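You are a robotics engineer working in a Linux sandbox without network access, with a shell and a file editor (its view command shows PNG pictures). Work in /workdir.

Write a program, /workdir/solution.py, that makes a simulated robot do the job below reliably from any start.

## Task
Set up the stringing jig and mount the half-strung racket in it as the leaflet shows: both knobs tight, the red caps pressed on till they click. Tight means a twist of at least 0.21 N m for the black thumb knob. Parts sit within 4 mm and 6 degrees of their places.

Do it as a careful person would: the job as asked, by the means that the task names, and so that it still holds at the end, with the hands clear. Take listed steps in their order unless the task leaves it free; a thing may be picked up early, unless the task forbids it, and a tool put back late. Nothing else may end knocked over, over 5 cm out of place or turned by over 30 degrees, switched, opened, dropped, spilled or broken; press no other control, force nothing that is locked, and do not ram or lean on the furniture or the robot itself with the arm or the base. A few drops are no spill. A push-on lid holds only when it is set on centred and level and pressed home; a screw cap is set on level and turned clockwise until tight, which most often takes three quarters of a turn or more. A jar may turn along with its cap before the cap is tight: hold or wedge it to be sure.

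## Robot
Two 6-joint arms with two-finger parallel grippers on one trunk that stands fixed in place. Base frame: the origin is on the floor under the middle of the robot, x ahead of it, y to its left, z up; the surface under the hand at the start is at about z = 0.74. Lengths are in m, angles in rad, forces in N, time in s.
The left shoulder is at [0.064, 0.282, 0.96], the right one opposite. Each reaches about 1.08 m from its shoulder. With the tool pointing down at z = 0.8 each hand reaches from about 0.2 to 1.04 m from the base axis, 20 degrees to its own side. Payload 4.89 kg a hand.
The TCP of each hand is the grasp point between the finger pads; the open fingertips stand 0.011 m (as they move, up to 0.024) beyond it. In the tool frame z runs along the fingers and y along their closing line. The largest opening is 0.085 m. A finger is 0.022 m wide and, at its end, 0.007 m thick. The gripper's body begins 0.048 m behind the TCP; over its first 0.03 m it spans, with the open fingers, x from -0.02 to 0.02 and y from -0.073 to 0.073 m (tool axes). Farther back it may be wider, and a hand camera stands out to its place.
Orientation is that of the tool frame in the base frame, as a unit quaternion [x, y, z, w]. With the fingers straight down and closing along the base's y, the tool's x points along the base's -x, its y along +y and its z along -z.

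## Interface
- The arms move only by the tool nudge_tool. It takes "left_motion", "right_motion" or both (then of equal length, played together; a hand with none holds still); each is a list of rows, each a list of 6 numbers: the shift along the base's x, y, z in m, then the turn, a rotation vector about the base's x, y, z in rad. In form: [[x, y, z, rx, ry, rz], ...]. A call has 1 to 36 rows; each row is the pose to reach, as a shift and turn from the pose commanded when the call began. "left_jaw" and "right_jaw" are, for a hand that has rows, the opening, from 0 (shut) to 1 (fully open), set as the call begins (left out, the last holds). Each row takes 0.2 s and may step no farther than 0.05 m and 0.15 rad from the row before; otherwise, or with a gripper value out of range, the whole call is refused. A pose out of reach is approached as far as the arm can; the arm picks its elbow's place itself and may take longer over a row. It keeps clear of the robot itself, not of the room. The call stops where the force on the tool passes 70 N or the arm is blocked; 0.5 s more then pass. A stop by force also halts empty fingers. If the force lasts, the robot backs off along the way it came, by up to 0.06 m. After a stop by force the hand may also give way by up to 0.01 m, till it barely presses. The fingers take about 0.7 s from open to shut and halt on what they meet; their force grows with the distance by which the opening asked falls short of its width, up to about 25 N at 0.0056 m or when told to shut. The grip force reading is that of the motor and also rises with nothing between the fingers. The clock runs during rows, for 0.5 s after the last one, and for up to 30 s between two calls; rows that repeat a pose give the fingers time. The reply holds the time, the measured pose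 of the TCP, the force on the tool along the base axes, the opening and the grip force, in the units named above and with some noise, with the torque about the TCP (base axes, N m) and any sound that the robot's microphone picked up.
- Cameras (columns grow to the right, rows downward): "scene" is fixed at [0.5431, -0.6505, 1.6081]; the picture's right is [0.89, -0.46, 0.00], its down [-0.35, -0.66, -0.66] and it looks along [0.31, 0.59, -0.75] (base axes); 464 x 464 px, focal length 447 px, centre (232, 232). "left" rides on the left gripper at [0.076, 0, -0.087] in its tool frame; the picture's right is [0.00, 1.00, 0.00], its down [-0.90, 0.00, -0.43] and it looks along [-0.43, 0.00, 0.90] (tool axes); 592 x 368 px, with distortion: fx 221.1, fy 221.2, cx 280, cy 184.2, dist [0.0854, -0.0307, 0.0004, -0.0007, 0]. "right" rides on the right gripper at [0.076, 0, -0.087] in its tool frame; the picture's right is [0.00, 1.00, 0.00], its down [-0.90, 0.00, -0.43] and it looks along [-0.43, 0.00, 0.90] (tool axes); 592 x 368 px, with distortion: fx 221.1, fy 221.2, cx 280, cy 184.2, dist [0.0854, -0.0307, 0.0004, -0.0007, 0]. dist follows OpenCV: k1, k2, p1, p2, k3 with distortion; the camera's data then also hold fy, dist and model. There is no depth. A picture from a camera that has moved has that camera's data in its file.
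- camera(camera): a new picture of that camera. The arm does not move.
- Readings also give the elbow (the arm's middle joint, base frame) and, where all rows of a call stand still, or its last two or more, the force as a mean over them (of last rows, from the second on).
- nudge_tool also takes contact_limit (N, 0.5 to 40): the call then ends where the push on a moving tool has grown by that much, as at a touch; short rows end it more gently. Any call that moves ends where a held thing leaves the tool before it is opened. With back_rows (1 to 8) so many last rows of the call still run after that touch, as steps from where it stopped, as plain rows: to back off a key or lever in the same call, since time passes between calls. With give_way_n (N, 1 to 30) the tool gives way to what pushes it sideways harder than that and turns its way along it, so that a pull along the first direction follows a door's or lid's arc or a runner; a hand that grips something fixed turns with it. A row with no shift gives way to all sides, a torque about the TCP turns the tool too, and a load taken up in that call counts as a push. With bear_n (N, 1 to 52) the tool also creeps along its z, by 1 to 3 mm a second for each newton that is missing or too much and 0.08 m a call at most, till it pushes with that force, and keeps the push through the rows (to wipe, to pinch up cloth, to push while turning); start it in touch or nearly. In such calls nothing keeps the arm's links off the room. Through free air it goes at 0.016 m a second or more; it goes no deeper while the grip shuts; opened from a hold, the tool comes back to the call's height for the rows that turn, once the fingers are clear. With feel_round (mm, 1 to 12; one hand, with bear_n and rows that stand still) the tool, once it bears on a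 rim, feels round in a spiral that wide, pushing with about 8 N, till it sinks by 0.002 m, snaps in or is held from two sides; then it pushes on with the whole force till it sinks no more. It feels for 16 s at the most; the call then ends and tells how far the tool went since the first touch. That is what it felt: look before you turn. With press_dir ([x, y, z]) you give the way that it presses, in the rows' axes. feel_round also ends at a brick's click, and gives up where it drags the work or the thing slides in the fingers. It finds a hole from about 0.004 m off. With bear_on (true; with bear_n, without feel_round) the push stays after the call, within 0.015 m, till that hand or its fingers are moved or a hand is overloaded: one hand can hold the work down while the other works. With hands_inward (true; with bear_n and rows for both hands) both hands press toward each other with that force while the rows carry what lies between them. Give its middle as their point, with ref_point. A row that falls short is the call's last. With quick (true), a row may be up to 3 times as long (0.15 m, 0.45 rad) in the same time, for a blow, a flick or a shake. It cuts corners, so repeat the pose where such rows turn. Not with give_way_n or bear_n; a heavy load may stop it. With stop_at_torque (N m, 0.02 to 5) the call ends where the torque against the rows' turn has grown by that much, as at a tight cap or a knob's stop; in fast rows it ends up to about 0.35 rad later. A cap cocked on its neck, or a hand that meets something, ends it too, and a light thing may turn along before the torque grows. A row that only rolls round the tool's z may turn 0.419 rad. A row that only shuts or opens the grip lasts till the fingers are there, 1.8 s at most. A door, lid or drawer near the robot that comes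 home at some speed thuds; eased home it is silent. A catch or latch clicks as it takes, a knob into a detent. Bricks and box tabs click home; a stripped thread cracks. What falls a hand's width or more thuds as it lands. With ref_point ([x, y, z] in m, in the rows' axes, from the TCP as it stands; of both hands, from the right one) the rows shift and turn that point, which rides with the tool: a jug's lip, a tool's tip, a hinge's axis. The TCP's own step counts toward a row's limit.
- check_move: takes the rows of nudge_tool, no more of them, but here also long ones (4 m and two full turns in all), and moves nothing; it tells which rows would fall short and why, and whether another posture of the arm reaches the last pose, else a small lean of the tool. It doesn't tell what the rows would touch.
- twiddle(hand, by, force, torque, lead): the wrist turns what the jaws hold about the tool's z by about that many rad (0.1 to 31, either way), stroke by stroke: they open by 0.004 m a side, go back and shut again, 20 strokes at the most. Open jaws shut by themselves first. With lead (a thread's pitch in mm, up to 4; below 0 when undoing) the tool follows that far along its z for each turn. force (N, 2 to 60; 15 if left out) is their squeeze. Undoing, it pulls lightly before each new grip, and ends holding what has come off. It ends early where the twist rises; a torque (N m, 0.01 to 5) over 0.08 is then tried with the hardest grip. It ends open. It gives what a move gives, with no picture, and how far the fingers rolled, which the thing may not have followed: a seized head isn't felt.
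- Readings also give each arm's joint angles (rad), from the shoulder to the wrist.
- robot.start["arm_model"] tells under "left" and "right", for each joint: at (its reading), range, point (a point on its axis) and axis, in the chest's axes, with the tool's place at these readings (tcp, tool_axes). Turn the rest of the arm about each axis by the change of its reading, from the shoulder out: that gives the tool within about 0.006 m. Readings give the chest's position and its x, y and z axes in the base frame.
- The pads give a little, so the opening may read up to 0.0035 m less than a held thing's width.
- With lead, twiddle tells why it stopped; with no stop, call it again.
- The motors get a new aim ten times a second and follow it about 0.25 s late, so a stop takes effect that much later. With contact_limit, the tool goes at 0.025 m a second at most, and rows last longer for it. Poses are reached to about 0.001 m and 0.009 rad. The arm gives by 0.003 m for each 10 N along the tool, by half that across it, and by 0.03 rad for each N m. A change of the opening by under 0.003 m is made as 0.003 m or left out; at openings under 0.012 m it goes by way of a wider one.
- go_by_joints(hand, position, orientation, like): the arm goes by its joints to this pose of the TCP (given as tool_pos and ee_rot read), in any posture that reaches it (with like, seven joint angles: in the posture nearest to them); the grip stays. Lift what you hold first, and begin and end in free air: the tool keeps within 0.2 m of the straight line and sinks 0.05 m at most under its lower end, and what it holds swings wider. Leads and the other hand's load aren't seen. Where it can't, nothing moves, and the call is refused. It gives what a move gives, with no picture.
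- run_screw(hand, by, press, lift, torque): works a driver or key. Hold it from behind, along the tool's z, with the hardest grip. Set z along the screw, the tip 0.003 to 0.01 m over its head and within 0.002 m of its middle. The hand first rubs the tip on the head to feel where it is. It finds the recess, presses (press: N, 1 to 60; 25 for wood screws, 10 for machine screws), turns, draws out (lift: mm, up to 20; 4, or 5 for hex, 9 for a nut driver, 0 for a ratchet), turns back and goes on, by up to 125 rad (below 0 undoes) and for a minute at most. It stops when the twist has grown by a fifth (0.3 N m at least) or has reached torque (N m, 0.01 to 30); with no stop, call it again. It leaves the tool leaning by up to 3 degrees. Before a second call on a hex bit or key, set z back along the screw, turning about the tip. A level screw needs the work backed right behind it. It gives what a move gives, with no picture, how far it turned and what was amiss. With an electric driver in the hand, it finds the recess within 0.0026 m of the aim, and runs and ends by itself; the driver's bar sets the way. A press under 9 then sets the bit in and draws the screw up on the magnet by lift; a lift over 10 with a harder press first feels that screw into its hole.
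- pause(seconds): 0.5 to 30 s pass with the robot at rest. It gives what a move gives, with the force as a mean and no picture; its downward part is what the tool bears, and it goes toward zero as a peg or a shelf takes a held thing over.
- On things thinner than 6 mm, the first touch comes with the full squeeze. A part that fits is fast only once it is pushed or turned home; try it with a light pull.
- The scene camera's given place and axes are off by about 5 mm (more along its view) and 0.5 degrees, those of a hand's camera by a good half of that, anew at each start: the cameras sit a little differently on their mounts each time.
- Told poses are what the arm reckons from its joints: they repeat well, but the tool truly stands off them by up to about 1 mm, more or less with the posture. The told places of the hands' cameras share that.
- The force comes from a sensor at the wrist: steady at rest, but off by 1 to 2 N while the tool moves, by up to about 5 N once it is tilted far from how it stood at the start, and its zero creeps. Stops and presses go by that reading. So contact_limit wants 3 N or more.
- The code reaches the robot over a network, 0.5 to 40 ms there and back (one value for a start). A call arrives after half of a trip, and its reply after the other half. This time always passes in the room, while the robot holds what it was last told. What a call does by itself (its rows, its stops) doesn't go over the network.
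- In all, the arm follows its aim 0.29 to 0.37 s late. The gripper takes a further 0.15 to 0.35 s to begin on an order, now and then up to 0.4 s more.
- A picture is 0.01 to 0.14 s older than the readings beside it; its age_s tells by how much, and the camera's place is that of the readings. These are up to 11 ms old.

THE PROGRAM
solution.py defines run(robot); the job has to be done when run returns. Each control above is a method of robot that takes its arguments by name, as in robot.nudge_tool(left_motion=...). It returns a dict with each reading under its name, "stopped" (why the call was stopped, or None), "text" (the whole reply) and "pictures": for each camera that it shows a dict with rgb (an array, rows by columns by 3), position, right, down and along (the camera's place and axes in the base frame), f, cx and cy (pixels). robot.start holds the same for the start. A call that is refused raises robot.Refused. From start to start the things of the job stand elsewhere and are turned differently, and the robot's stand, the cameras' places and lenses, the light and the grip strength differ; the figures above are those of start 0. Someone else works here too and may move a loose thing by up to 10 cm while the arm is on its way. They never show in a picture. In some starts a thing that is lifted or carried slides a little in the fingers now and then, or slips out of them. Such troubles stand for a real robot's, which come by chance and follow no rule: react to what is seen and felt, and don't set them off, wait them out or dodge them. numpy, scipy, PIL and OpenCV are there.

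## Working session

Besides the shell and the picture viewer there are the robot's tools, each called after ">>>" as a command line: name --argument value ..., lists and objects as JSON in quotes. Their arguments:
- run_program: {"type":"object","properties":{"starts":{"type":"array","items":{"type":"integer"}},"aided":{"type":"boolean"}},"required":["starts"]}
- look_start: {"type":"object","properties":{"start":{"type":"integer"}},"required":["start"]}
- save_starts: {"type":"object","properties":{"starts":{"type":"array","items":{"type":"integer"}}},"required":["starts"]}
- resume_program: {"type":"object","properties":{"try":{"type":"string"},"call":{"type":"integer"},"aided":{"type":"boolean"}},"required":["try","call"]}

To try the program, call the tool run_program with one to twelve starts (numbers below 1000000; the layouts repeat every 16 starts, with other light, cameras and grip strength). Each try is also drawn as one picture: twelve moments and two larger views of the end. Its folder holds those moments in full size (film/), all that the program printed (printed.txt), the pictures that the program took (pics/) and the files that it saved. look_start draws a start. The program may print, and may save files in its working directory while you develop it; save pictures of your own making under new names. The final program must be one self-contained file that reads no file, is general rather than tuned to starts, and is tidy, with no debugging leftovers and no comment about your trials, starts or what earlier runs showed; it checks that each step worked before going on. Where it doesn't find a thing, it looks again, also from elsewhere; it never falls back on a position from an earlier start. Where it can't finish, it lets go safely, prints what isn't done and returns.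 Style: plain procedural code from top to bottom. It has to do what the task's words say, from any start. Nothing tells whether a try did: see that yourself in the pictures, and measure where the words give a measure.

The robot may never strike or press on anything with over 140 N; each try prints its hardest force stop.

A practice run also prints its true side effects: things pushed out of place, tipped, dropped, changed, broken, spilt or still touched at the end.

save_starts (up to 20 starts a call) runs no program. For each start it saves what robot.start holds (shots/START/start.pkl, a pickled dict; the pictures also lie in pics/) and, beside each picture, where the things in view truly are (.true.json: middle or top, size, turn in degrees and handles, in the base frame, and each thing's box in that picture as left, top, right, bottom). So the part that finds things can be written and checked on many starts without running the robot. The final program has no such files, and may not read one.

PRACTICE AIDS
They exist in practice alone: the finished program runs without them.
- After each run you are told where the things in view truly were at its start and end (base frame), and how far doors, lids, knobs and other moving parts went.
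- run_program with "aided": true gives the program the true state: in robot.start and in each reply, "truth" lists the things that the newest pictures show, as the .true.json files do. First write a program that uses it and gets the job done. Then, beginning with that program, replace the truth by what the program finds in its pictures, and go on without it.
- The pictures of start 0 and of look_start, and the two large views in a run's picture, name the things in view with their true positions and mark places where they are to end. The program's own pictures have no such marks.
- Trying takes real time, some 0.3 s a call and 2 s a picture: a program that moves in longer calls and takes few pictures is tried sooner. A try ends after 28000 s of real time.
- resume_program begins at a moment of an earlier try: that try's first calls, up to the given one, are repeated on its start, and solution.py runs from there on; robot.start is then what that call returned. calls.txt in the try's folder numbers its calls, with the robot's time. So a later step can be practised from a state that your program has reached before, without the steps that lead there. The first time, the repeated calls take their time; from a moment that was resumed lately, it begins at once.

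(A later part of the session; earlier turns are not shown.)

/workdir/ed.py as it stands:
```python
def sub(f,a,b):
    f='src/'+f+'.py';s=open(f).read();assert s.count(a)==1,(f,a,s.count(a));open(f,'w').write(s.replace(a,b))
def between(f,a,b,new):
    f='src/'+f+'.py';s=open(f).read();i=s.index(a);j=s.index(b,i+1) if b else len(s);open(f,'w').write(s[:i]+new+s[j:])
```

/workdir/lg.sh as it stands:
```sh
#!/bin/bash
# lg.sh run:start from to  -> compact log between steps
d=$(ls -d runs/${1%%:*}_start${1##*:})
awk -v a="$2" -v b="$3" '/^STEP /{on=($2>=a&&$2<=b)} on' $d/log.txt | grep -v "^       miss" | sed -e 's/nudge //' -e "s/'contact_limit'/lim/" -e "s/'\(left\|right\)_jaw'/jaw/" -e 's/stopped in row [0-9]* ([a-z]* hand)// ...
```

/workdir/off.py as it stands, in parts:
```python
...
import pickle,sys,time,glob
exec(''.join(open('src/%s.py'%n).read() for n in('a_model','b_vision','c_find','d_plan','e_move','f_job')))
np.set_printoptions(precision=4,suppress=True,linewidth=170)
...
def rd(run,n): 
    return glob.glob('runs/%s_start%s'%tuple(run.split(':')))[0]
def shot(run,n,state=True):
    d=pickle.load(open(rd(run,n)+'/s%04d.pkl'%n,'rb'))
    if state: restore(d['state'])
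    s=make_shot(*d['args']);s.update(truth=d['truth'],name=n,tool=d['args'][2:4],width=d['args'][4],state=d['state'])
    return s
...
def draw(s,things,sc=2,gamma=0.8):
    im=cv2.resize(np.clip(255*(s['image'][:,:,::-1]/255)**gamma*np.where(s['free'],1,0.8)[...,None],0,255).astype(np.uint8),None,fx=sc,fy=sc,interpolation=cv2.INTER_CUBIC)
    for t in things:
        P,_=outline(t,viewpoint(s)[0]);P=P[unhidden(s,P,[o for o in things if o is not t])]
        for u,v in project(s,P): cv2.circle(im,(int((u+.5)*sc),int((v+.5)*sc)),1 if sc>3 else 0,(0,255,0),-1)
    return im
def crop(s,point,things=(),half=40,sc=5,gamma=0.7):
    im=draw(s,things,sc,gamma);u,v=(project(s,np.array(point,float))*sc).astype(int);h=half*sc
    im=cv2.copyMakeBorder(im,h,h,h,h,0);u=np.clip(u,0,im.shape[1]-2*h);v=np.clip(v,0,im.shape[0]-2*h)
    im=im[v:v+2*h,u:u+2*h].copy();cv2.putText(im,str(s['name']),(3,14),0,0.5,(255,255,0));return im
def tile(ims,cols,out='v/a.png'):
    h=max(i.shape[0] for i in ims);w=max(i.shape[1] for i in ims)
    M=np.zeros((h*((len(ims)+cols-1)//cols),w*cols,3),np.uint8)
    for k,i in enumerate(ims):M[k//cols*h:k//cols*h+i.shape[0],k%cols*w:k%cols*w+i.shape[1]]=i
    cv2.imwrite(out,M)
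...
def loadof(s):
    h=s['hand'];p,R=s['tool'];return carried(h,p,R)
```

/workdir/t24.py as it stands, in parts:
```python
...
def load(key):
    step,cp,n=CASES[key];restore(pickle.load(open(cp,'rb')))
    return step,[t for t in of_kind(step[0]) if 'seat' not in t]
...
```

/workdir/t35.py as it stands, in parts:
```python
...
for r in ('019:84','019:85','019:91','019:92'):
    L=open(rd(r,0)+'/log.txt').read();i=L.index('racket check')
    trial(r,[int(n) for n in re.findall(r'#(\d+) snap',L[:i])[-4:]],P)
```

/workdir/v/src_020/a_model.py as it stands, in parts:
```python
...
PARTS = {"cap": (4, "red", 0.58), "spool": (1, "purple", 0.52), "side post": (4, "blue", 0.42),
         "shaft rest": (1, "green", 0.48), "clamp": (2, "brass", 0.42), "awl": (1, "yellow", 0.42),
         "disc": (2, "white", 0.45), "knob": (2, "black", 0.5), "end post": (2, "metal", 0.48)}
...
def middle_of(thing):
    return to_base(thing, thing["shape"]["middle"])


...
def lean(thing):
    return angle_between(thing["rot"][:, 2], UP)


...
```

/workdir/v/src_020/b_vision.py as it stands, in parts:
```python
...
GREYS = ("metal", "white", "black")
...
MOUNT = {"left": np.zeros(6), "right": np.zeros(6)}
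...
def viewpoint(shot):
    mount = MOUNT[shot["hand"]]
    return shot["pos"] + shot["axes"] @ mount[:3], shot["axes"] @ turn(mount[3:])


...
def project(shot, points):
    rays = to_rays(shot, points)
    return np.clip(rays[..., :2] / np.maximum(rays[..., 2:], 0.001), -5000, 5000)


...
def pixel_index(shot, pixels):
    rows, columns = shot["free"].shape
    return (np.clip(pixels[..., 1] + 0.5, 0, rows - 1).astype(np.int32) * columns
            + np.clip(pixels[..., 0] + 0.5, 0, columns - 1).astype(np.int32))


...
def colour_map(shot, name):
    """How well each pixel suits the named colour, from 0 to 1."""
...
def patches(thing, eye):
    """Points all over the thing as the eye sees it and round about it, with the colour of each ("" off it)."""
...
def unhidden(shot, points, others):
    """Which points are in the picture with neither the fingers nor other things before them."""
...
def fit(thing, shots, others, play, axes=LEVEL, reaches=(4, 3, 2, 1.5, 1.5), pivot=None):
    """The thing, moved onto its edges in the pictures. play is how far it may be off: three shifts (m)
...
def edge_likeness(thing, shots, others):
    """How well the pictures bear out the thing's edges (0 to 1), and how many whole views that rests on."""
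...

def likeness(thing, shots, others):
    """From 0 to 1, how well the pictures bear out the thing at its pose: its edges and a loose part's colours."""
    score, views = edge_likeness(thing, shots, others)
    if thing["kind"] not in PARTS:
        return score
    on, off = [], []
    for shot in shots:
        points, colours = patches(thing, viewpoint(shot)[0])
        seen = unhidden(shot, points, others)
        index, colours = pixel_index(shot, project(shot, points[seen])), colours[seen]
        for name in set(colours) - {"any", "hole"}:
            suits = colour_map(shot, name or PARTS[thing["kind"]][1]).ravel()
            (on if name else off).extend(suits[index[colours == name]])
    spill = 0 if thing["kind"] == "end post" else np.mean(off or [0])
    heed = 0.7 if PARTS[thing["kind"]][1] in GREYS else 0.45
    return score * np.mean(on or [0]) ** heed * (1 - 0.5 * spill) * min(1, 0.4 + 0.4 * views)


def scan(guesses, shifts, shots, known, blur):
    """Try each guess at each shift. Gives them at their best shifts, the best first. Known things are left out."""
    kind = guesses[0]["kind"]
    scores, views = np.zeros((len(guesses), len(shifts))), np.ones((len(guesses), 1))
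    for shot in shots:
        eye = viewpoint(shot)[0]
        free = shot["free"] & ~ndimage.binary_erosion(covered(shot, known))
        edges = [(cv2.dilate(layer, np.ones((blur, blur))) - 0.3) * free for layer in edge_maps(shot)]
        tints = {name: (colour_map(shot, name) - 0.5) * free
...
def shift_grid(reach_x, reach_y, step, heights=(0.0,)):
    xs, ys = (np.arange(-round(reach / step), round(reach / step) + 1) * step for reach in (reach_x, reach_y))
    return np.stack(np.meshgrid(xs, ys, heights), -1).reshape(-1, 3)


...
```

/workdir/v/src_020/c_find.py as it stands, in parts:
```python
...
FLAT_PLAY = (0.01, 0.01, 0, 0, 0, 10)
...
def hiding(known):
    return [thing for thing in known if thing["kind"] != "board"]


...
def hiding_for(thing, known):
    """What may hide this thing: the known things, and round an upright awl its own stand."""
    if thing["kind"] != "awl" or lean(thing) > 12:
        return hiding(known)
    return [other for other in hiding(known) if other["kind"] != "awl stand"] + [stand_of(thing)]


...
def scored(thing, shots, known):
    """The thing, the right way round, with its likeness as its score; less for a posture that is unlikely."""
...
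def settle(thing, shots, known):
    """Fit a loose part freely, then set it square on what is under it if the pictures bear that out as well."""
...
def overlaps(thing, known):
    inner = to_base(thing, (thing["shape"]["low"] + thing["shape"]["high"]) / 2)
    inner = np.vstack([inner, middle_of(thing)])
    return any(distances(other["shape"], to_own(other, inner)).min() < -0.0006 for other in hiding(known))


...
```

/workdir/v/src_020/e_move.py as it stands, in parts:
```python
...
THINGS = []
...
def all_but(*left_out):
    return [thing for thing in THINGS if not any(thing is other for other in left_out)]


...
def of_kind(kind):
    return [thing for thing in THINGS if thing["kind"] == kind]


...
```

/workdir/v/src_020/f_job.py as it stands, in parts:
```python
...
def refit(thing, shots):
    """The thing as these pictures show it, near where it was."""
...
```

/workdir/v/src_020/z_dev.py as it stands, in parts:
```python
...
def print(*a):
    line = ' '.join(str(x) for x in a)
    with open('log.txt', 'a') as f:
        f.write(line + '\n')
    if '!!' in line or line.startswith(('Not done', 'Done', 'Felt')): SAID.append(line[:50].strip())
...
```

View /workdir/v/a.png

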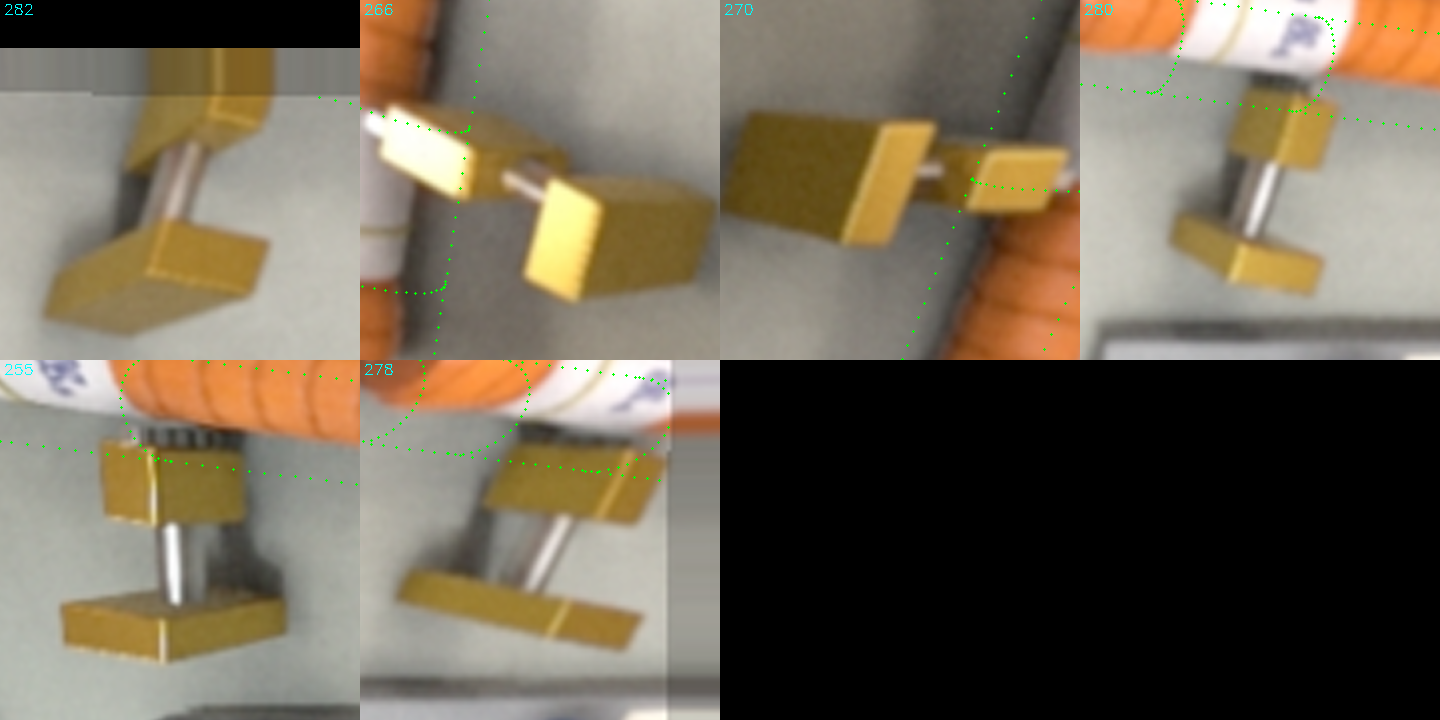

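```bash
cd /workdir && cat > t37.py <<'EOF'
from off import *
ims=[]
for r,n,p in (('020:98',42,(.6493,-.2198,.777)),('020:98',54,(.6493,-.2198,.777)),('020:98',68,(.6493,-.2198,.777)),('020:104',79,(.6128,-.2095,.7752)),('020:104',93,(.6128,-.2095,.7752))):
    s=shot(r,n);p=np.array(p)
    t=min(of_kind('clamp'),key=lambda t:np.linalg.norm(middle_of(t)-p))
    ims.append(crop(s,p,[t],half=50,sc=4))
    ims.append(crop(s,p,[refit(t,[s])],half=50,sc=4))
    print(r,n,middle_of(t),lean(t),MOUNT)
tile(ims,4)
cv2.imwrite('v/b.png',draw(shot('020:98',42),THINGS[5:],2))
EOF
python t37.py
```

```text
020:98 42 [ 0.6493 -0.2198  0.777 ] 0.0 {'left': array([ 0.0016, -0.0006, -0.0055, -0.0047, -0.0039, -0.002 ]), 'right': array([ 0.0028,  0.0023, -0.0074, -0.0053,  0.0011, -0.0022])}
020:98 54 [ 0.6497 -0.2203  0.777 ] 0.0 {'left': array([ 0.0016, -0.0006, -0.0055, -0.0047, -0.0039, -0.002 ]), 'right': array([ 0.0028,  0.0023, -0.0074, -0.0053,  0.0011, -0.0022])}
020:98 68 [ 0.6496 -0.2204  0.777 ] 0.0 {'left': array([ 0.0016, -0.0006, -0.0055, -0.0047, -0.0039, -0.002 ]), 'right': array([ 0.0028,  0.0023, -0.0074, -0.0053,  0.0011, -0.0022])}
020:104 79 [ 0.6128 -0.2095  0.7752] 17.61974689853468 {'left': array([ 0.003 , -0.0017, -0.0035, -0.0097,  0.0013, -0.0018]), 'right': array([ 0.003 ,  0.0022,  0.0012, -0.0046, -0.0009, -0.0019])}
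020:104 93 [ 0.6131 -0.2081  0.7756] 16.507209590963 {'left': array([ 0.003 , -0.0017, -0.0035, -0.0097,  0.0013, -0.0018]), 'right': array([ 0.003 ,  0.0022,  0.0012, -0.0046, -0.0009, -0.0019])}
```

View /workdir/v/a.png

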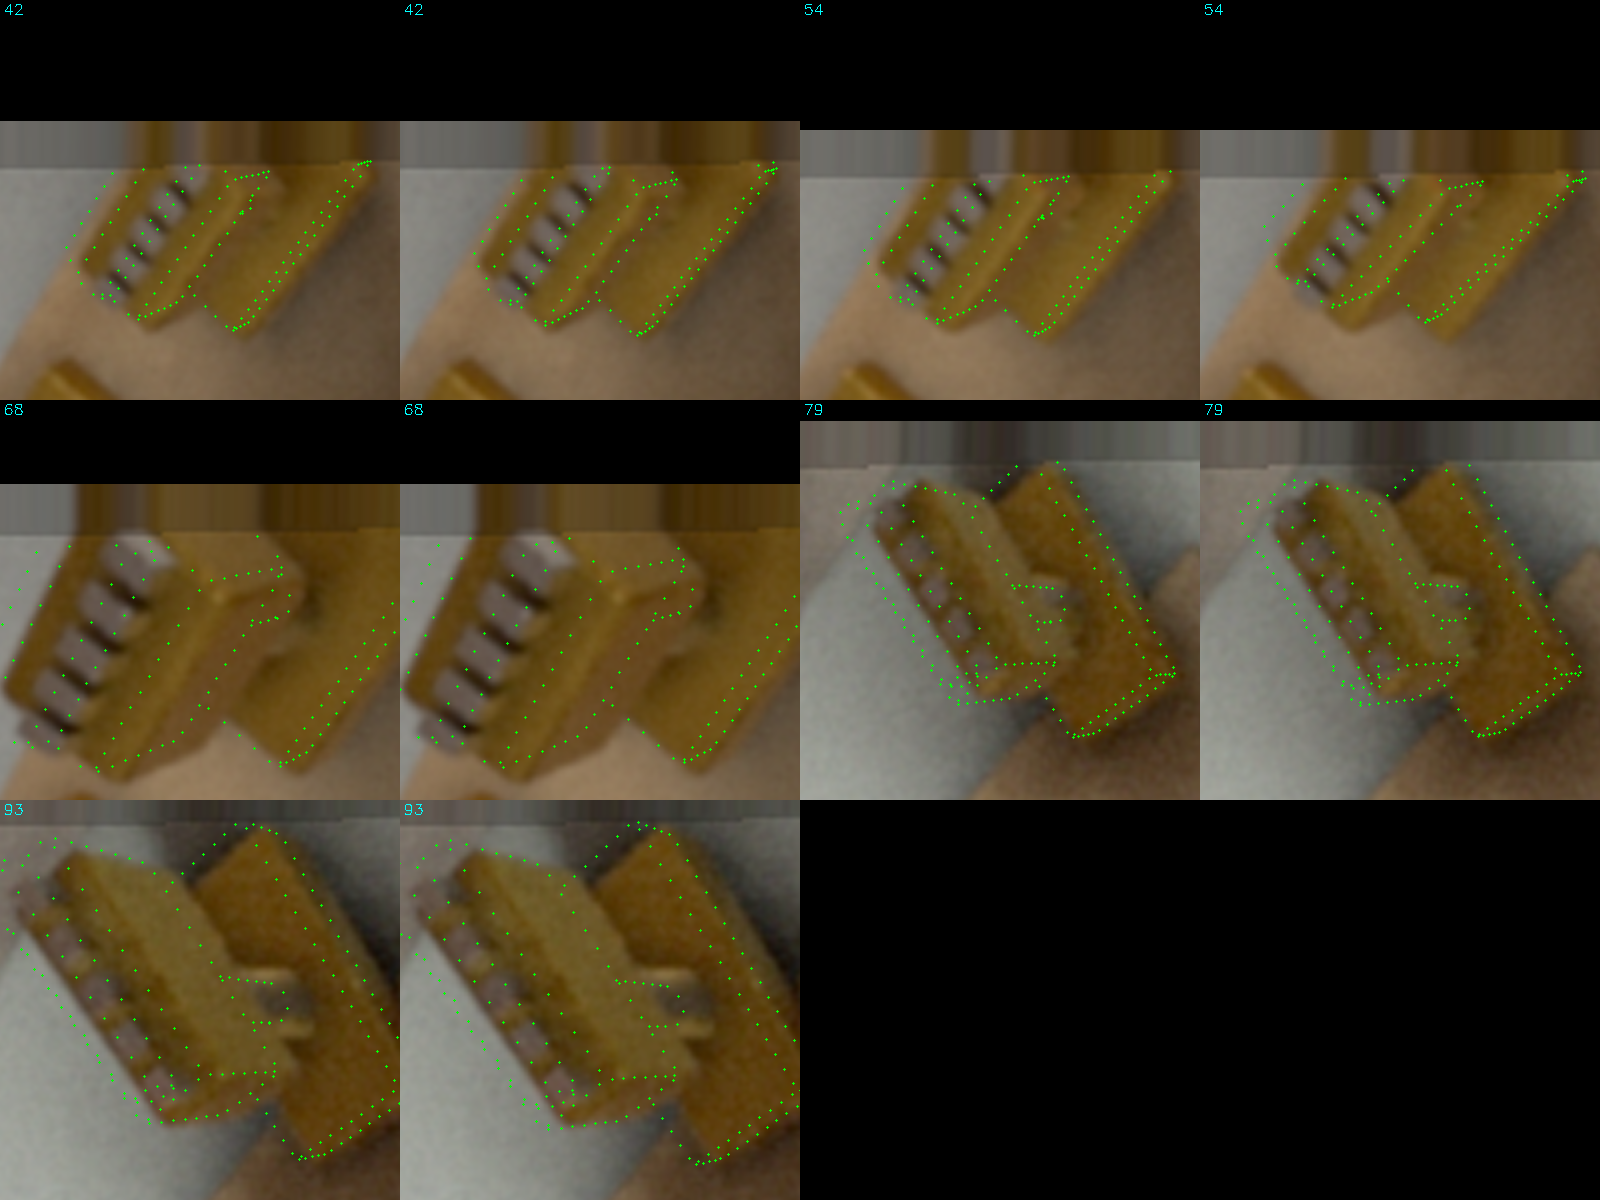

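View /workdir/v/b.png

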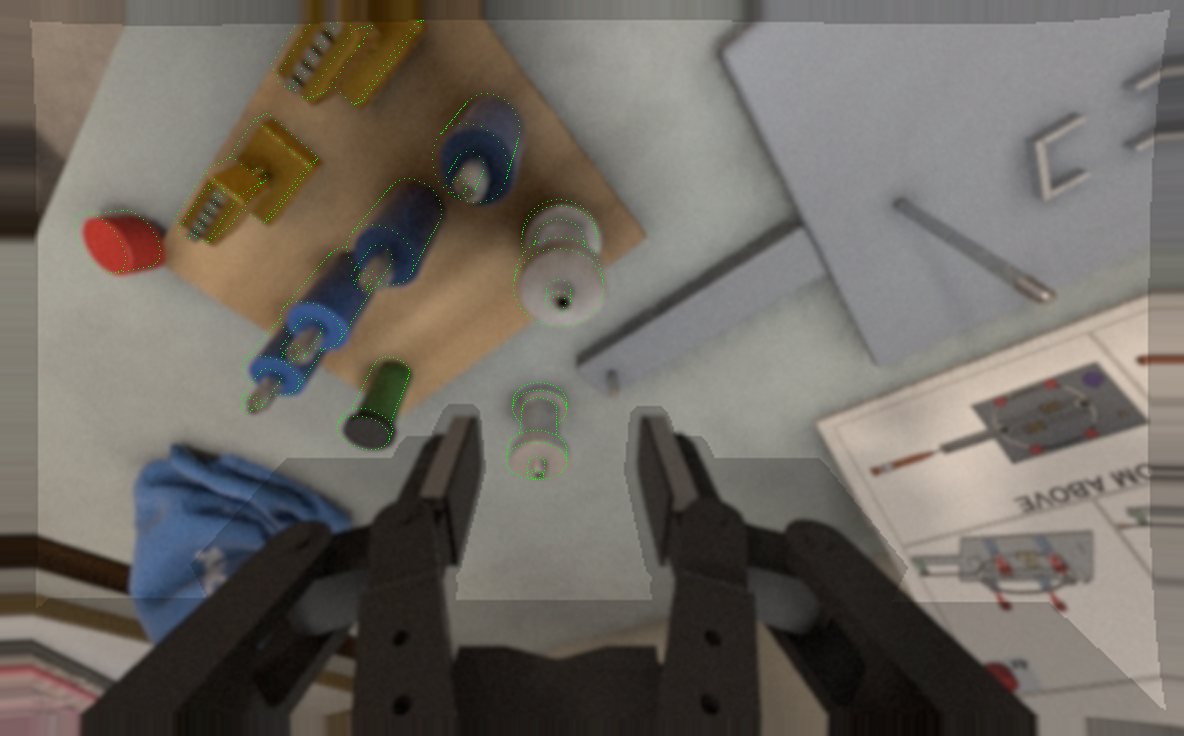

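```bash
cd /workdir && python - <<'EOF'
from ed import *
between('b_vision','def likeness(','def scan(','''def colour_likeness(thing, shots, others):
    """How well the pictures bear out a loose part's colours (0 to 1), and how much of its colour lies beside it."""
    on, off = [], []
    for shot in shots:
        points, colours = patches(thing, viewpoint(shot)[0])
        seen = unhidden(shot, points, others)
        index, colours = pixel_index(shot, project(shot, points[seen])), colours[seen]
        for name in set(colours) - {"any", "hole"}:
            suits = colour_map(shot, name or PARTS[thing["kind"]][1]).ravel()
            (on if name else off).extend(suits[index[colours == name]])
    return np.mean(on or [0]), 0 if thing["kind"] == "end post" else np.mean(off or [0])


def likeness(thing, shots, others):
    """From 0 to 1, how well the pictures bear out the thing at its pose: its edges and a loose part's colours."""
    score, views = edge_likeness(thing, shots, others)
    if thing["kind"] not in PARTS:
        return score
    colours, spill = colour_likeness(thing, shots, others)
    heed = 0.7 if PARTS[thing["kind"]][1] in GREYS else 0.45
    return score * colours ** heed * (1 - 0.5 * spill) * min(1, 0.4 + 0.4 * views)


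''')
EOF
cat > t38.py <<'EOF'
from off import *
import re
rng=np.random.default_rng(0)
rows=[]
def measure(t,s,orig):
    known=all_but(orig);hid=hiding_for(t,known)
    e0,v=edge_likeness(t,[s],hid)
    if v<=0.6: return None
    c=colour_likeness(t,[s],hid)[0]
    def rf(g):
        seen=settle(g,[s],known)
        if g.get('square'):
            same=scored(fit(g,[s],hiding_for(g,known),FLAT_PLAY),[s],known)
            seen=same if same['score']>0.75*seen['score'] else seen
        return edge_likeness(seen,[s],hiding_for(seen,known))[0]
    if e0>0.5: return e0,e0,e0,c
    e1=rf(t)
    e2=rf(scan([t],shift_grid(0.005,0.005,0.001),[s],hiding(known),2)[0])
    return e0,e1,e2,c
for r in sys.argv[2:]:
    L=open(rd(r,0)+'/log.txt').read()
    seenp=set()
    for m in re.finditer(r'PICK (.*?) at \[(.*?)\].*?\n(.*?)(?: picked| !! NOT PICKED)',L,re.S):
        p=np.array(m.group(2).split(),float);body=m.group(3).split('!! HUNT')[0]
        key=(m.group(1),tuple(p.round(2)))
        if key in seenp: continue
        seenp.add(key)
        for n in re.findall(r'#(\d+) snap',body)[-2:]:
            s=shot(r,int(n))
            for t in THINGS:
                if t['kind'] in PARTS and 'seat' not in t and np.linalg.norm(middle_of(t)-p)<0.17:
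                    x=measure(t,s,t)
                    if x: rows.append((r,n,t['kind'],1,np.linalg.norm(middle_of(t)-p)<0.005,*x))
                    if rng.random()<0.25:
                        a=rng.uniform(0,6.28);g=dict(t,pos=t['pos']+rng.uniform(0.025,0.08)*np.array([np.cos(a),np.sin(a),0]))
                        if not overlaps(g,all_but(t)):
                            x=measure(g,s,t)
                            if x: rows.append((r,n,t['kind'],0,False,*x))
pickle.dump(rows,open(sys.argv[1],'wb'))
EOF
time (python t38.py v/r1.pkl 020:96 020:98 020:102 019:84 019:85 & python t38.py v/r2.pkl 020:97 020:99 020:104 019:91 019:92; wait)
python - <<'EOF'
import pickle,numpy as np
R=pickle.load(open('/workdir/v/r1.pkl','rb'))+pickle.load(open('/workdir/v/r2.pkl','rb'))
for k in sorted({r[2] for r in R}):
    P=np.array([r[5:] for r in R if r[2]==k and r[3]]);N=np.array([r[5:] for r in R if r[2]==k and not r[3]]).reshape(-1,4)
    f=lambda A:((A[:,:2].max(1)<.36).sum(),(A[:,:3].max(1)<.36).sum())
    print('%-10s pos n%d gone(old,scan) %s colour pct %s | neg n%d gone %s colour pct %s'%(k,len(P),f(P),np.percentile(P[:,3],[0,3,10,50]).round(2),len(N),f(N),np.percentile(N[:,3],[50,75,90,100]).round(2) if len(N) else ''))
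for r in R:
    if r[3] and max(r[5:7])<.40: print(r[:5],np.round(r[5:],2))
EOF
```

```text
awl        pos n32 gone(old,scan) (np.int64(0), np.int64(0)) colour pct [0.57 0.6  0.66 0.82] | neg n6 gone (np.int64(6), np.int64(6)) colour pct [0. 0. 0. 0.]
cap        pos n236 gone(old,scan) (np.int64(1), np.int64(1)) colour pct [0.   0.9  0.93 0.97] | neg n58 gone (np.int64(58), np.int64(57)) colour pct [0.   0.02 0.11 0.32]
clamp      pos n165 gone(old,scan) (np.int64(5), np.int64(0)) colour pct [0.32 0.48 0.7  0.86] | neg n44 gone (np.int64(44), np.int64(44)) colour pct [0.   0.09 0.17 0.43]
disc       pos n40 gone(old,scan) (np.int64(0), np.int64(0)) colour pct [0.08 0.23 0.31 0.77] | neg n9 gone (np.int64(9), np.int64(9)) colour pct [0.02 0.38 0.55 0.68]
end post   pos n54 gone(old,scan) (np.int64(0), np.int64(0)) colour pct [0.97 0.98 0.99 1.  ] | neg n11 gone (np.int64(11), np.int64(11)) colour pct [1. 1. 1. 1.]
knob       pos n74 gone(old,scan) (np.int64(0), np.int64(0)) colour pct [0.17 0.26 0.64 0.89] | neg n16 gone (np.int64(16), np.int64(16)) colour pct [0.   0.05 0.22 0.34]
shaft rest pos n69 gone(old,scan) (np.int64(0), np.int64(0)) colour pct [0.66 0.74 0.78 0.9 ] | neg n17 gone (np.int64(16), np.int64(16)) colour pct [0.   0.05 0.07 0.47]
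side post  pos n225 gone(old,scan) (np.int64(1), np.int64(0)) colour pct [0.41 0.48 0.53 0.7 ] | neg n35 gone (np.int64(35), np.int64(35)) colour pct [0.18 0.22 0.28 0.38]
spool      pos n68 gone(old,scan) (np.int64(0), np.int64(0)) colour pct [0.74 0.79 0.85 0.94] | neg n11 gone (np.int64(11), np.int64(11)) colour pct [0.23 0.32 0.37 0.4 ]
('020:96', '44', 'clamp', 1, np.False_) [0.31 0.32 0.61 0.7 ]
('020:98', '42', 'clamp', 1, np.False_) [0.16 0.31 0.47 0.85]
('020:98', '54', 'clamp', 1, np.False_) [0.08 0.22 0.46 0.87]
('019:84', '183', 'cap', 1, np.False_) [0.   0.   0.03 0.  ]
('020:104', '79', 'clamp', 1, np.False_) [0.22 0.31 0.5  0.77]
('020:104', '93', 'clamp', 1, np.False_) [0.18 0.32 0.55 0.84]
('019:91', '44', 'side post', 1, np.False_) [0.2  0.22 0.64 0.6 ]
real	2m40.826s
user	4m48.217s
sys	0m7.656s
```

```bash
cd /workdir && ./lg.sh 020:96 7 8 190 | grep -v "snap\| {jaw: 1.0}" | head -120
```

```text
STEP 7 ('clamp', -.022, .035, .016) after call 234, 1302s (moves 763, cam 134)
PICK clamp at [ .6513 -.2206 .777 ] lean 0 by left tilt 8 cost 0.2 to ('clamp', -.022, .035, .016)
 #235 t554 r n13 -> [ 0.42 -.3603 1.0599] w.0384 F[-0.2 -0.3 -0.3] 
 #236 t558 l n17 {jaw: .447} -> [ .6501 -.2205 .9029] w.0368 F[-0.1 -0.4 0.6] 
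 shown clamp 0.66 views 1.0 lean 0.0 
 shown cap 0.35 views 1.0 lean 0.6 
 #238 t560 l n5 -> [ .6486 -.2199 .8425] w.0368 F[-0.7 -0.9 -0.3] 
 shown clamp 0.68 views 1.0 lean 0.0 
 shown cap 0.23 views 1.0 lean 0.6 
 #240 t562 l n3 -> [ .648 -.2211 .8417] w.0368 F[-0.2 -0.7 -0.5] 
 #241 t564 l n10 {lim: 5} -> [ .6486 -.2201 .8059] w.0368 F[ 0.4 -0.4 0.3] 
 #242 t566 l n4 {jaw: 0.0} -> [ .6485 -.2201 .806 ] w.0299 F[ 0.1 -0.7 0.4] 
 picked score 0.61 
 carry 25 25 25 25 25 25 25 25 25 33 33 39 55 71 87 87 71 55 39 39 39 40 via [ .7498 -.1604 .8228]
 #243 t573 l n24 -> [.8385 .0725 .8371] w.0299 F[-0.1 -1.6 -1.3] 
 load moved [0.7 0.4 0.1] mm [-0.3 1.2 0.2] deg like 0.70 
 jig moved [-0. -1.6] mm at [.8606 .0349 0.74 ] yaw -0.44
 #245 t575 l n4 -> [.8376 .0695 .8288] w.0299 F[-0.4 -0.9 -2. ] 
 load moved [ 0.1 0.2 -0. ] mm [-0.1 0.1 0. ] deg like 0.73 
 jig moved [0.4 0. ] mm at [.861 .0349 0.74 ] yaw -0.47
 #247 t577 l n4 -> [.8389 .0697 .8282] w.0299 F[ 0. -0.7 -1.8] 
 #248 t579 l n10 {lim: 4} -> [.8391 .0698 .821 ] w.0299 F[-0.8 -0.8 -0.3] : TOUCH
 #249 t580 l n5 {lim: 6} -> [.8392 .0698 .821 ] w.0299 F[-0.4 -0.2 0.5] : TOUCH
 #250 t597 l n3 {'bear_n': 9, 'feel_round': 3} -> [.8401 .0713 .8209] w.0299 F[-2.4 -4.6 7. ] 
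 | the left tool went since the first touch: [.0009, .0018, .0001]
 left to go 6.7 !! NOT SUNK clamp
 carry 40 40 40 via [.8401 .0713 .8379]
 #251 t600 l n5 -> [.8394 .0718 .8334] w.0299 F[-0.5 -0.1 -1.4] 
 load moved [-0. 0.1 -0.1] mm [-0. -0. 0.] deg like 0.73 
 jig moved [-0.3 -0.3] mm at [.8607 .0346 0.74 ] yaw -0.51
 #253 t601 l n4 -> [.8376 .0694 .8283] w.0299 F[-0.3 -1.1 -1.1] 
 load moved [-0. 0.1 -0.1] mm [-0. -0. 0.] deg like 0.72 
 jig moved [0.3 0.3] mm at [.861 .0349 0.74 ] yaw -0.48
 #255 t603 l n4 -> [.8393 .0697 .828 ] w.0299 F[-0.1 -0.3 -1.1] 
 #256 t605 l n10 {lim: 4} -> [.8391 .0698 .8208] w.0299 F[ 0.3 -0.7 0.5] : TOUCH
 #257 t606 l n5 {lim: 6} -> [.8391 .0697 .8208] w.0299 F[ 0.2 -0.1 1.4] : TOUCH
 #258 t624 l n3 {'bear_n': 9, 'feel_round': 3} -> [.8416 .0709 .8207] w.0299 F[-2. -1.4 8.1] 
 | the left tool went since the first touch: [.0025, .0012, .0001]
 left to go 6.7 !! NOT SUNK clamp
 carry 40 40 40 via [.8416 .0709 .8376]
 #259 t626 l n5 -> [.8393 .0701 .834 ] w.0299 F[-1.1 -0.7 -0.7] 
 load moved [ 0.2 -0. 0.5] mm [ 0. 0.1 -0. ] deg like 0.72 
 jig moved [-0.5 -0.1] mm at [.8605 .0348 0.74 ] yaw -0.52
 #261 t628 l n4 -> [.8375 .0699 .8284] w.0299 F[-0.7 -1. -1.7] 
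 load moved [-0.2 0. -0.9] mm [-0. -0.1 -0. ] deg like 0.71 
 jig moved [ 0.4 -0.1] mm at [.8609 .0347 0.74 ] yaw -0.55
 #263 t630 l n4 -> [.8386 .0696 .8283] w.0299 F[-0.2 -1.4 -0.8] 
 #264 t632 l n11 {lim: 4} -> [.8384 .0697 .8205] w.0299 F[-0.6 -1.8 0. ] : TOUCH
 #265 t633 l n5 {lim: 6} -> [.8383 .0697 .8205] w.0299 F[-0.4 -1.8 0.2] : TOUCH
 #266 t650 l n3 {'bear_n': 9, 'feel_round': 3} -> [.8411 .0708 .8207] w.0299 F[-2.9 -2.8 8. ] 
 | the left tool went since the first touch: [.0026, .0012, .0001]
 left to go 7.0 !! NOT SUNK clamp
 carry 40 40 39 39 47 63 79 87 87 71 55 39 33 24 25 25 25 25 25 25 25 25 via [ .8184 -.0448 .885 ]
 #267 t657 l n24 -> [ .6482 -.2193 .8188] w.0299 F[-0.5 -0.6 -1.1] 
 #268 t659 l n5 {lim: 3} -> [ .6483 -.2195 .8061] w.0299 F[-0.4 -1.3 0.2] : TOUCH
 #269 t661 l n4 {jaw: .447} -> [ .6483 -.2196 .8062] w.0384 F[-0.5 -0.8 0.2] 
 #270 t663 l n7 -> [ .6481 -.2195 .9031] w.0384 F[-0.6 -1.8 0. ] 
 shown clamp 0.65 views 1.0 lean 0.0 
 shown cap 0.33 views 1.0 lean 0.6 
 !! NOT PLACED clamp 
PICK clamp at [ .6489 -.2187 .777 ] lean 0 by left tilt 8 cost 0.3 to ('clamp', -.022, .035, .016)
 #272 t668 l n16 {jaw: .259} -> [ .6493 -.2179 .9032] w.0223 F[-1. -0.8 -0.3] 
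 shown clamp 0.71 views 1.0 lean 0.0 
 shown cap 0.44 views 1.0 lean 0.6 
 #274 t670 l n5 -> [ .6488 -.2182 .8417] w.0223 F[-0.1 -1.5 -0.1] 
 shown clamp 0.71 views 1.0 lean 0.0 
 shown cap 0.32 views 0.6 lean 0.6 
 #276 t672 l n3 -> [ .6497 -.2187 .843 ] w.0223 F[0.1 0. 0.4] 
 #277 t674 l n10 {lim: 5} -> [ .6502 -.2183 .8062] w.0223 F[-0.3 -0.2 0.2] 
 #278 t676 l n4 {jaw: 0.0} -> [ .6501 -.2183 .8063] w.0140 F[-0.6 -0.4 0.4] 
 picked score 0.63 
 carry 25 25 25 25 25 25 25 25 25 33 46 54 63 79 87 79 63 47 39 40 40 via [ .7537 -.158 .8231]
 #279 t682 l n23 -> [.8386 .0707 .837 ] w.0140 F[-0.3 -0.6 -1.3] 
 load moved [ 0.2 -0.1 -0.2] mm [-0.1 0.4 0.1] deg like 0.66 
 jig moved [-0.1 -0.1] mm at [.8608 .0347 0.74 ] yaw -0.46
 #281 t684 l n4 -> [.8396 .0719 .8285] w.0140 F[-0.5 -0.1 -0.9] 
 load moved [ 0.1 -0.3 0.4] mm [0. 0.1 0.1] deg like 0.64 
 jig moved [-0.2 0.2] mm at [.8606 .0348 0.74 ] yaw -0.45
 #283 t686 l n4 -> [.8398 .0704 .8286] w.0140 F[-0.1 -0.4 -1.2] 
 #284 t688 l n10 {lim: 4} -> [.8396 .0704 .8216] w.0140 F[-0.1 -0.3 0.2] : TOUCH
 #285 t689 l n5 {lim: 6} -> [.8396 .0704 .8215] w.0140 F[ 0.1 -0.4 0.1] : TOUCH
 #286 t699 l n3 {'bear_n': 9, 'feel_round': 3} -> [.8365 .0719 .8144] w.0140 F[-0.3 -2. -0.2] : it sank and bears again, or is held from two sides
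 | the left tool went since the first touch: [-.0033, .0015, -.007]
 left to go -0.1 
 #287 t701 l n4 {jaw: .259} -> [.8365 .0719 .8144] w.0223 F[-0.2 -1.1 -0.4] 
 #288 t702 l n6 -> [.8369 .0717 .9041] w.0223 F[ 0.3 -1. 0.3] 
 shown clamp 0.53 views 0.9 lean 0.7 
 placed 
STEP 8 ('clamp', .022, -.035, .016) after call 289, 1748s (moves 1175, cam 155)
PICK clamp at [ .7219 -.3991 .777 ] lean 0 by right tilt 8 cost 0.4 to ('clamp', .022, -.035, .016)
 #290 t707 l n18 -> [.4198 .3597 1.0593] w.0223 F[-0.3 -1.1 0. ] 
 #291 t710 r n10 {jaw: .447} -> [ .7213 -.3983 .9032] w.0384 F[-0.7 -0.8 -0.6] 
 shown clamp 0.56 views 1.0 lean 0.0 
 #293 t712 r n5 -> [ .7218 -.3961 .8426] w.0384 F[-0.4 -0.6 -0.6] 
 shown clamp 0.48 views 1.0 lean 0.0 
 #295 t714 r n3 -> [ .7231 -.3961 .8414] w.0384 F[-0.6 -0.5 -0.7] 
 #296 t716 r n10 {lim: 5} -> [ .7226 -.3958 .8062] w.0384 F[-0.1 -0.3 -0.2] 
 #297 t719 r n4 {jaw: 0.0} -> [ .7225 -.3959 .8064] w.0299 F[-0.3 -0.5 0.1] 
 picked score 0.50 
 carry 25 25 25 25 25 25 25 25 25 25 25 25 25 41 57 73 89 105 121 121 122 121 105 89 via [ .7602 -.264 .8234]
 #298 t726 r n26 -> [ .8811 -.0004 .8873] w.0299 F[-0.1 -0.8 -1.3] 
 load moved [ 0.2 0.1 -2.6] mm [-0.1 0.9 0.2] deg like 0.63 
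 jig moved [-2.4 1.2] mm at [.8582 .036 0.74 ] yaw -0.36
 #300 t728 r n7 -> [.8791 .001 .8253] w.0299 F[ 0. -0.8 -1.6] 
 load moved [ 0.6 -0.1 0.2] mm [0. 0.8 0.1] deg like 0.67 
 jig moved [0.1 0.4] mm at [.8583 .0364 0.74 ] yaw -0.41
 #302 t730 r n4 -> [.8781 .0016 .8262] w.0299 F[-0.4 -0.3 -2.1] 
 #303 t732 r n10 {lim: 4} -> [.8782 .0014 .8213] w.0299 F[-0.2 -0.2 -0.1] : TOUCH
 #304 t733 r n6 {lim: 6} -> [.8782 .0014 .8213] w.0299 F[ 0. -0.4 0.4] : TOUCH
 #305 t738 r n3 {'bear_n': 9, 'feel_round': 3} -> [.8787 .0001 .8143] w.0299 F[-0.5 -0.5 0.1] : it sank and bears again, or is held from two sides
 | the right tool went since the first touch: [.0006, -.0015, -.0071]
 #306 t739 r n4 {lim: 6} -> [.8787 .0001 .8143] w.0299 F[-0.2 -0.3 0.1] : TOUCH
 left to go 2.2 
 #307 t741 r n4 {jaw: .447} -> [.8787 .0001 .8143] w.0384 F[-0.4 -0.2 -0.3] 
 #308 t742 r n6 -> [.8791 .0001 .9036] w.0384 F[-0.3 0.1 -0.3] 
 shown clamp 0.67 views 0.9 lean 1.0 
 placed 
```

```bash
cd /workdir && for r in 96 99 97 102; do echo == $r; awk '/^STEP /{s=$2" "$3$4} /^PICK/{h=($0~/by left/)?"L":"R"} /jig moved/{j=$0; sub(/.*at /,"",j)} /first touch/{f=$0; sub(/.*touch: /,"",f)} /left to go/{print s,h,j,f,$4; f=""}' runs/020_start$r/log.txt | sed -e 's/0\.74  *\]//' -e 's/  */ /g'; done
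```

```text
== 96
0 ('endpost', L [0.8554 0.0349 yaw -0.44 [-0.0004, -0.0002, -0.0224] 1.1
1 ('endpost', R [0.8582 0.0349 yaw -0.53 [0.0009, -0.0014, -0.08] 3.4
2 ('sidepost', L [0.856 0.035 yaw 0.13 -0.7
3 ('sidepost', R [0.8574 0.0355 yaw -0.41 2.2
4 ('sidepost', R [0.8579 0.0343 yaw -0.29 2.4
5 ('sidepost', R [0.8592 0.0358 yaw -0.19 [0.0018, -0.0001, -0.02] 2.3
6 ('shaftrest', R [0.8606 0.0365 yaw -0.45 1.5
7 ('clamp',-0.022, L [0.861 0.0349 yaw -0.47 [0.0009, 0.0018, 0.0001] 6.7
7 ('clamp',-0.022, L [0.861 0.0349 yaw -0.48 [0.0025, 0.0012, 0.0001] 6.7
7 ('clamp',-0.022, L [0.8609 0.0347 yaw -0.55 [0.0026, 0.0012, 0.0001] 7.0
7 ('clamp',-0.022, L [0.8606 0.0348 yaw -0.45 [-0.0033, 0.0015, -0.007] -0.1
8 ('clamp',0.022, R [0.8583 0.0364 yaw -0.41 [0.0006, -0.0015, -0.0071] 2.2
9 ('racket',0, R [0.8587 0.0369 yaw -0.37 -0.0
10 ('disc',0.0, L [0.8573 0.0354 yaw -0.23 [0.0006, 0.0003, -0.0124] 0.9
11 ('disc',0.0, L [0.8552 0.0336 yaw -0.39 [0.0011, 0.0001, -0.0244] 0.9
12 ('knob',0.0, R [0.8579 0.0339 yaw -0.21 [-0.0004, -0.0002, -0.0005] 7.9
13 ('knob',0.0, L [0.856 0.0341 yaw -0.24 5.6
14 ('cap',0.0921, L [0.8535 0.0346 yaw -0.71 2.4
15 ('cap',0.0921, L [0.8538 0.0351 yaw -0.65 1.8
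16 ('cap',-0.0921, L [0.8539 0.0342 yaw -0.83 1.1
17 ('cap',-0.0921, L [0.8532 0.0335 yaw -1.00 [0.0038, -0.0002, -0.0123] 1.2
17 ('cap',-0.0921, L [0.8531 0.0334 yaw -1.12 [0.004, -0.0007, -0.0117] 0.2
17 ('cap',-0.0921, L [0.8535 0.0332 yaw -1.08 [0.0038, 0.0002, -0.0127] 1.8
18 ('awl',0.062, L [0.853 0.034 yaw -0.91 -0.7
19 ('spool',-0.062, L [0.8543 0.0353 yaw -0.83 0.4
== 99
0 ('endpost', L [0.8572 0.0351 yaw -0.26 [0.0, 0.0004, -0.0776] -0.9
1 ('endpost', R [0.8563 0.0354 yaw 0.45 [-0.0012, 0.0001, -0.0003] -0.5
2 ('sidepost', L [0.8566 0.0355 yaw 0.09 0.1
3 ('sidepost', R [0.856 0.0335 yaw 0.24 [-0.0023, 0.0014, -0.0199] -0.0
4 ('sidepost', R [0.8574 0.0356 yaw 0.32 0.4
5 ('sidepost', R [0.8559 0.0365 yaw 0.31 [0.0017, 0.0013, -0.02] -1.0
6 ('shaftrest', R [0.8542 0.0356 yaw 0.39 0.1
7 ('clamp',-0.022, R [0.8545 0.0349 yaw 0.29 [0.0016, 0.0003, -0.0073] -0.2
== 97
0 ('endpost', L [0.8568 0.0374 yaw -0.07 [-0.0001, 0.0002, -0.0773] 0.8
1 ('endpost', R [0.8574 0.0359 yaw 0.14 [-0.0003, 0.0003, -0.0774] -0.5
2 ('sidepost', L [0.857 0.0372 yaw 0.03 0.7
3 ('sidepost', R [0.8573 0.0359 yaw 0.12 [-0.0018, 0.0003, -0.0199] 0.3
4 ('sidepost', R [0.8578 0.0362 yaw 0.19 0.3
5 ('sidepost', R [0.8573 0.0366 yaw 0.11 [0.0015, 0.0001, -0.0199] -0.2
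6 ('shaftrest', R [0.8567 0.036 yaw 0.19 0.2
7 ('clamp',-0.022, L [0.8566 0.0375 yaw -0.02 [-0.0009, -0.0019, -0.0067] 0.4
8 ('clamp',0.022, R [0.858 0.0365 yaw 0.09 0.8
9 ('racket',0, R [0.8573 0.0353 yaw 0.11 -0.1
10 ('disc',0.0, L [0.8576 0.0371 yaw 0.07 [0.0, 0.0005, -0.0122] 0.3
11 ('disc',0.0, L [0.8572 0.0371 yaw 0.10 [0.0, -0.0007, -0.0124] 0.7
12 ('knob',0.0, R [0.8574 0.0362 yaw 0.12 [0.0015, -0.0014, -0.0064] 5.3
13 ('knob',0.0, L [0.8567 0.0374 yaw -0.09 6.3
14 ('cap',0.0921, L [0.8557 0.0373 yaw -0.00 1.7
15 ('cap',0.0921, R [0.8563 0.0355 yaw -0.05 2.0
16 ('cap',-0.0921, L [0.8563 0.0376 yaw -0.01 0.9
17 ('cap',-0.0921, L [0.8559 0.037 yaw -0.20 5.1
18 ('awl',0.062, L [0.8561 0.0367 yaw -0.05 -0.4
19 ('spool',-0.062, L [0.8556 0.0379 yaw 0.05 -0.2
== 102
0 ('endpost', R [0.8578 0.0348 yaw 0.34 [-0.0003, 0.0006, -0.0775] -0.3
1 ('endpost', R [0.8565 0.0356 yaw 0.35 -0.2
2 ('sidepost', L [0.8569 0.0349 yaw 0.01 [0.0016, 0.0004, -0.02] -0.7
3 ('sidepost', R [0.8564 0.0341 yaw 0.34 [-0.0019, 0.0016, -0.0199] 0.2
4 ('sidepost', R [0.8574 0.0356 yaw 0.44 0.4
5 ('sidepost', R [0.8561 0.0362 yaw 0.34 -0.1
6 ('shaftrest', R [0.8536 0.0316 yaw -0.27 [0.0032, 0.0015, -0.0079] -2.7
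7 ('clamp',-0.022, L [0.8534 0.0351 yaw -0.24 [0.0041, 0.0007, -0.0074] -3.0
8 ('clamp',0.022, R [0.8569 0.036 yaw 0.19 0.4
9 ('racket',0, R [0.8567 0.0349 yaw 0.22 -0.3
10 ('disc',0.0, L [0.8575 0.0352 yaw 0.02 [-0.0007, 0.0006, 0.0] 1.3
11 ('disc',0.0, L [0.8575 0.0345 yaw 0.10 0.3
12 ('knob',0.0, R [0.8563 0.0361 yaw 0.33 5.4
13 ('knob',0.0, L [0.857 0.0353 yaw -0.12 6.6
14 ('cap',0.0921, L [0.8563 0.0351 yaw -0.03 1.9
15 ('cap',0.0921, R [0.8554 0.0344 yaw 0.12 1.7
16 ('cap',-0.0921, L [0.8568 0.0351 yaw -0.04 2.0
17 ('cap',-0.0921, L [0.8564 0.0346 yaw -0.16 3.0
18 ('awl',0.062, L [0.8557 0.0359 yaw -0.18 -0.4
19 ('spool',-0.062, L [0.8574 0.0366 yaw -0.12 0.2
```

```bash
cd /workdir && cat > t39.py <<'EOF'
from off import *
s=shot('020:96',246)
print(MOUNT, of_kind('jig')[0]['pos'])
im=draw(s,[of_kind('jig')[0],loadof(s)],3)
cv2.imwrite('v/a.png',im[:900])
EOF
python t39.py
```

```text
{'left': array([ 0.0021,  0.0006, -0.0036, -0.0047, -0.0083,  0.0062]), 'right': array([ 0.0021,  0.005 , -0.0071,  0.0076, -0.0087,  0.0078])} [0.8606 0.0349 0.74  ]
```

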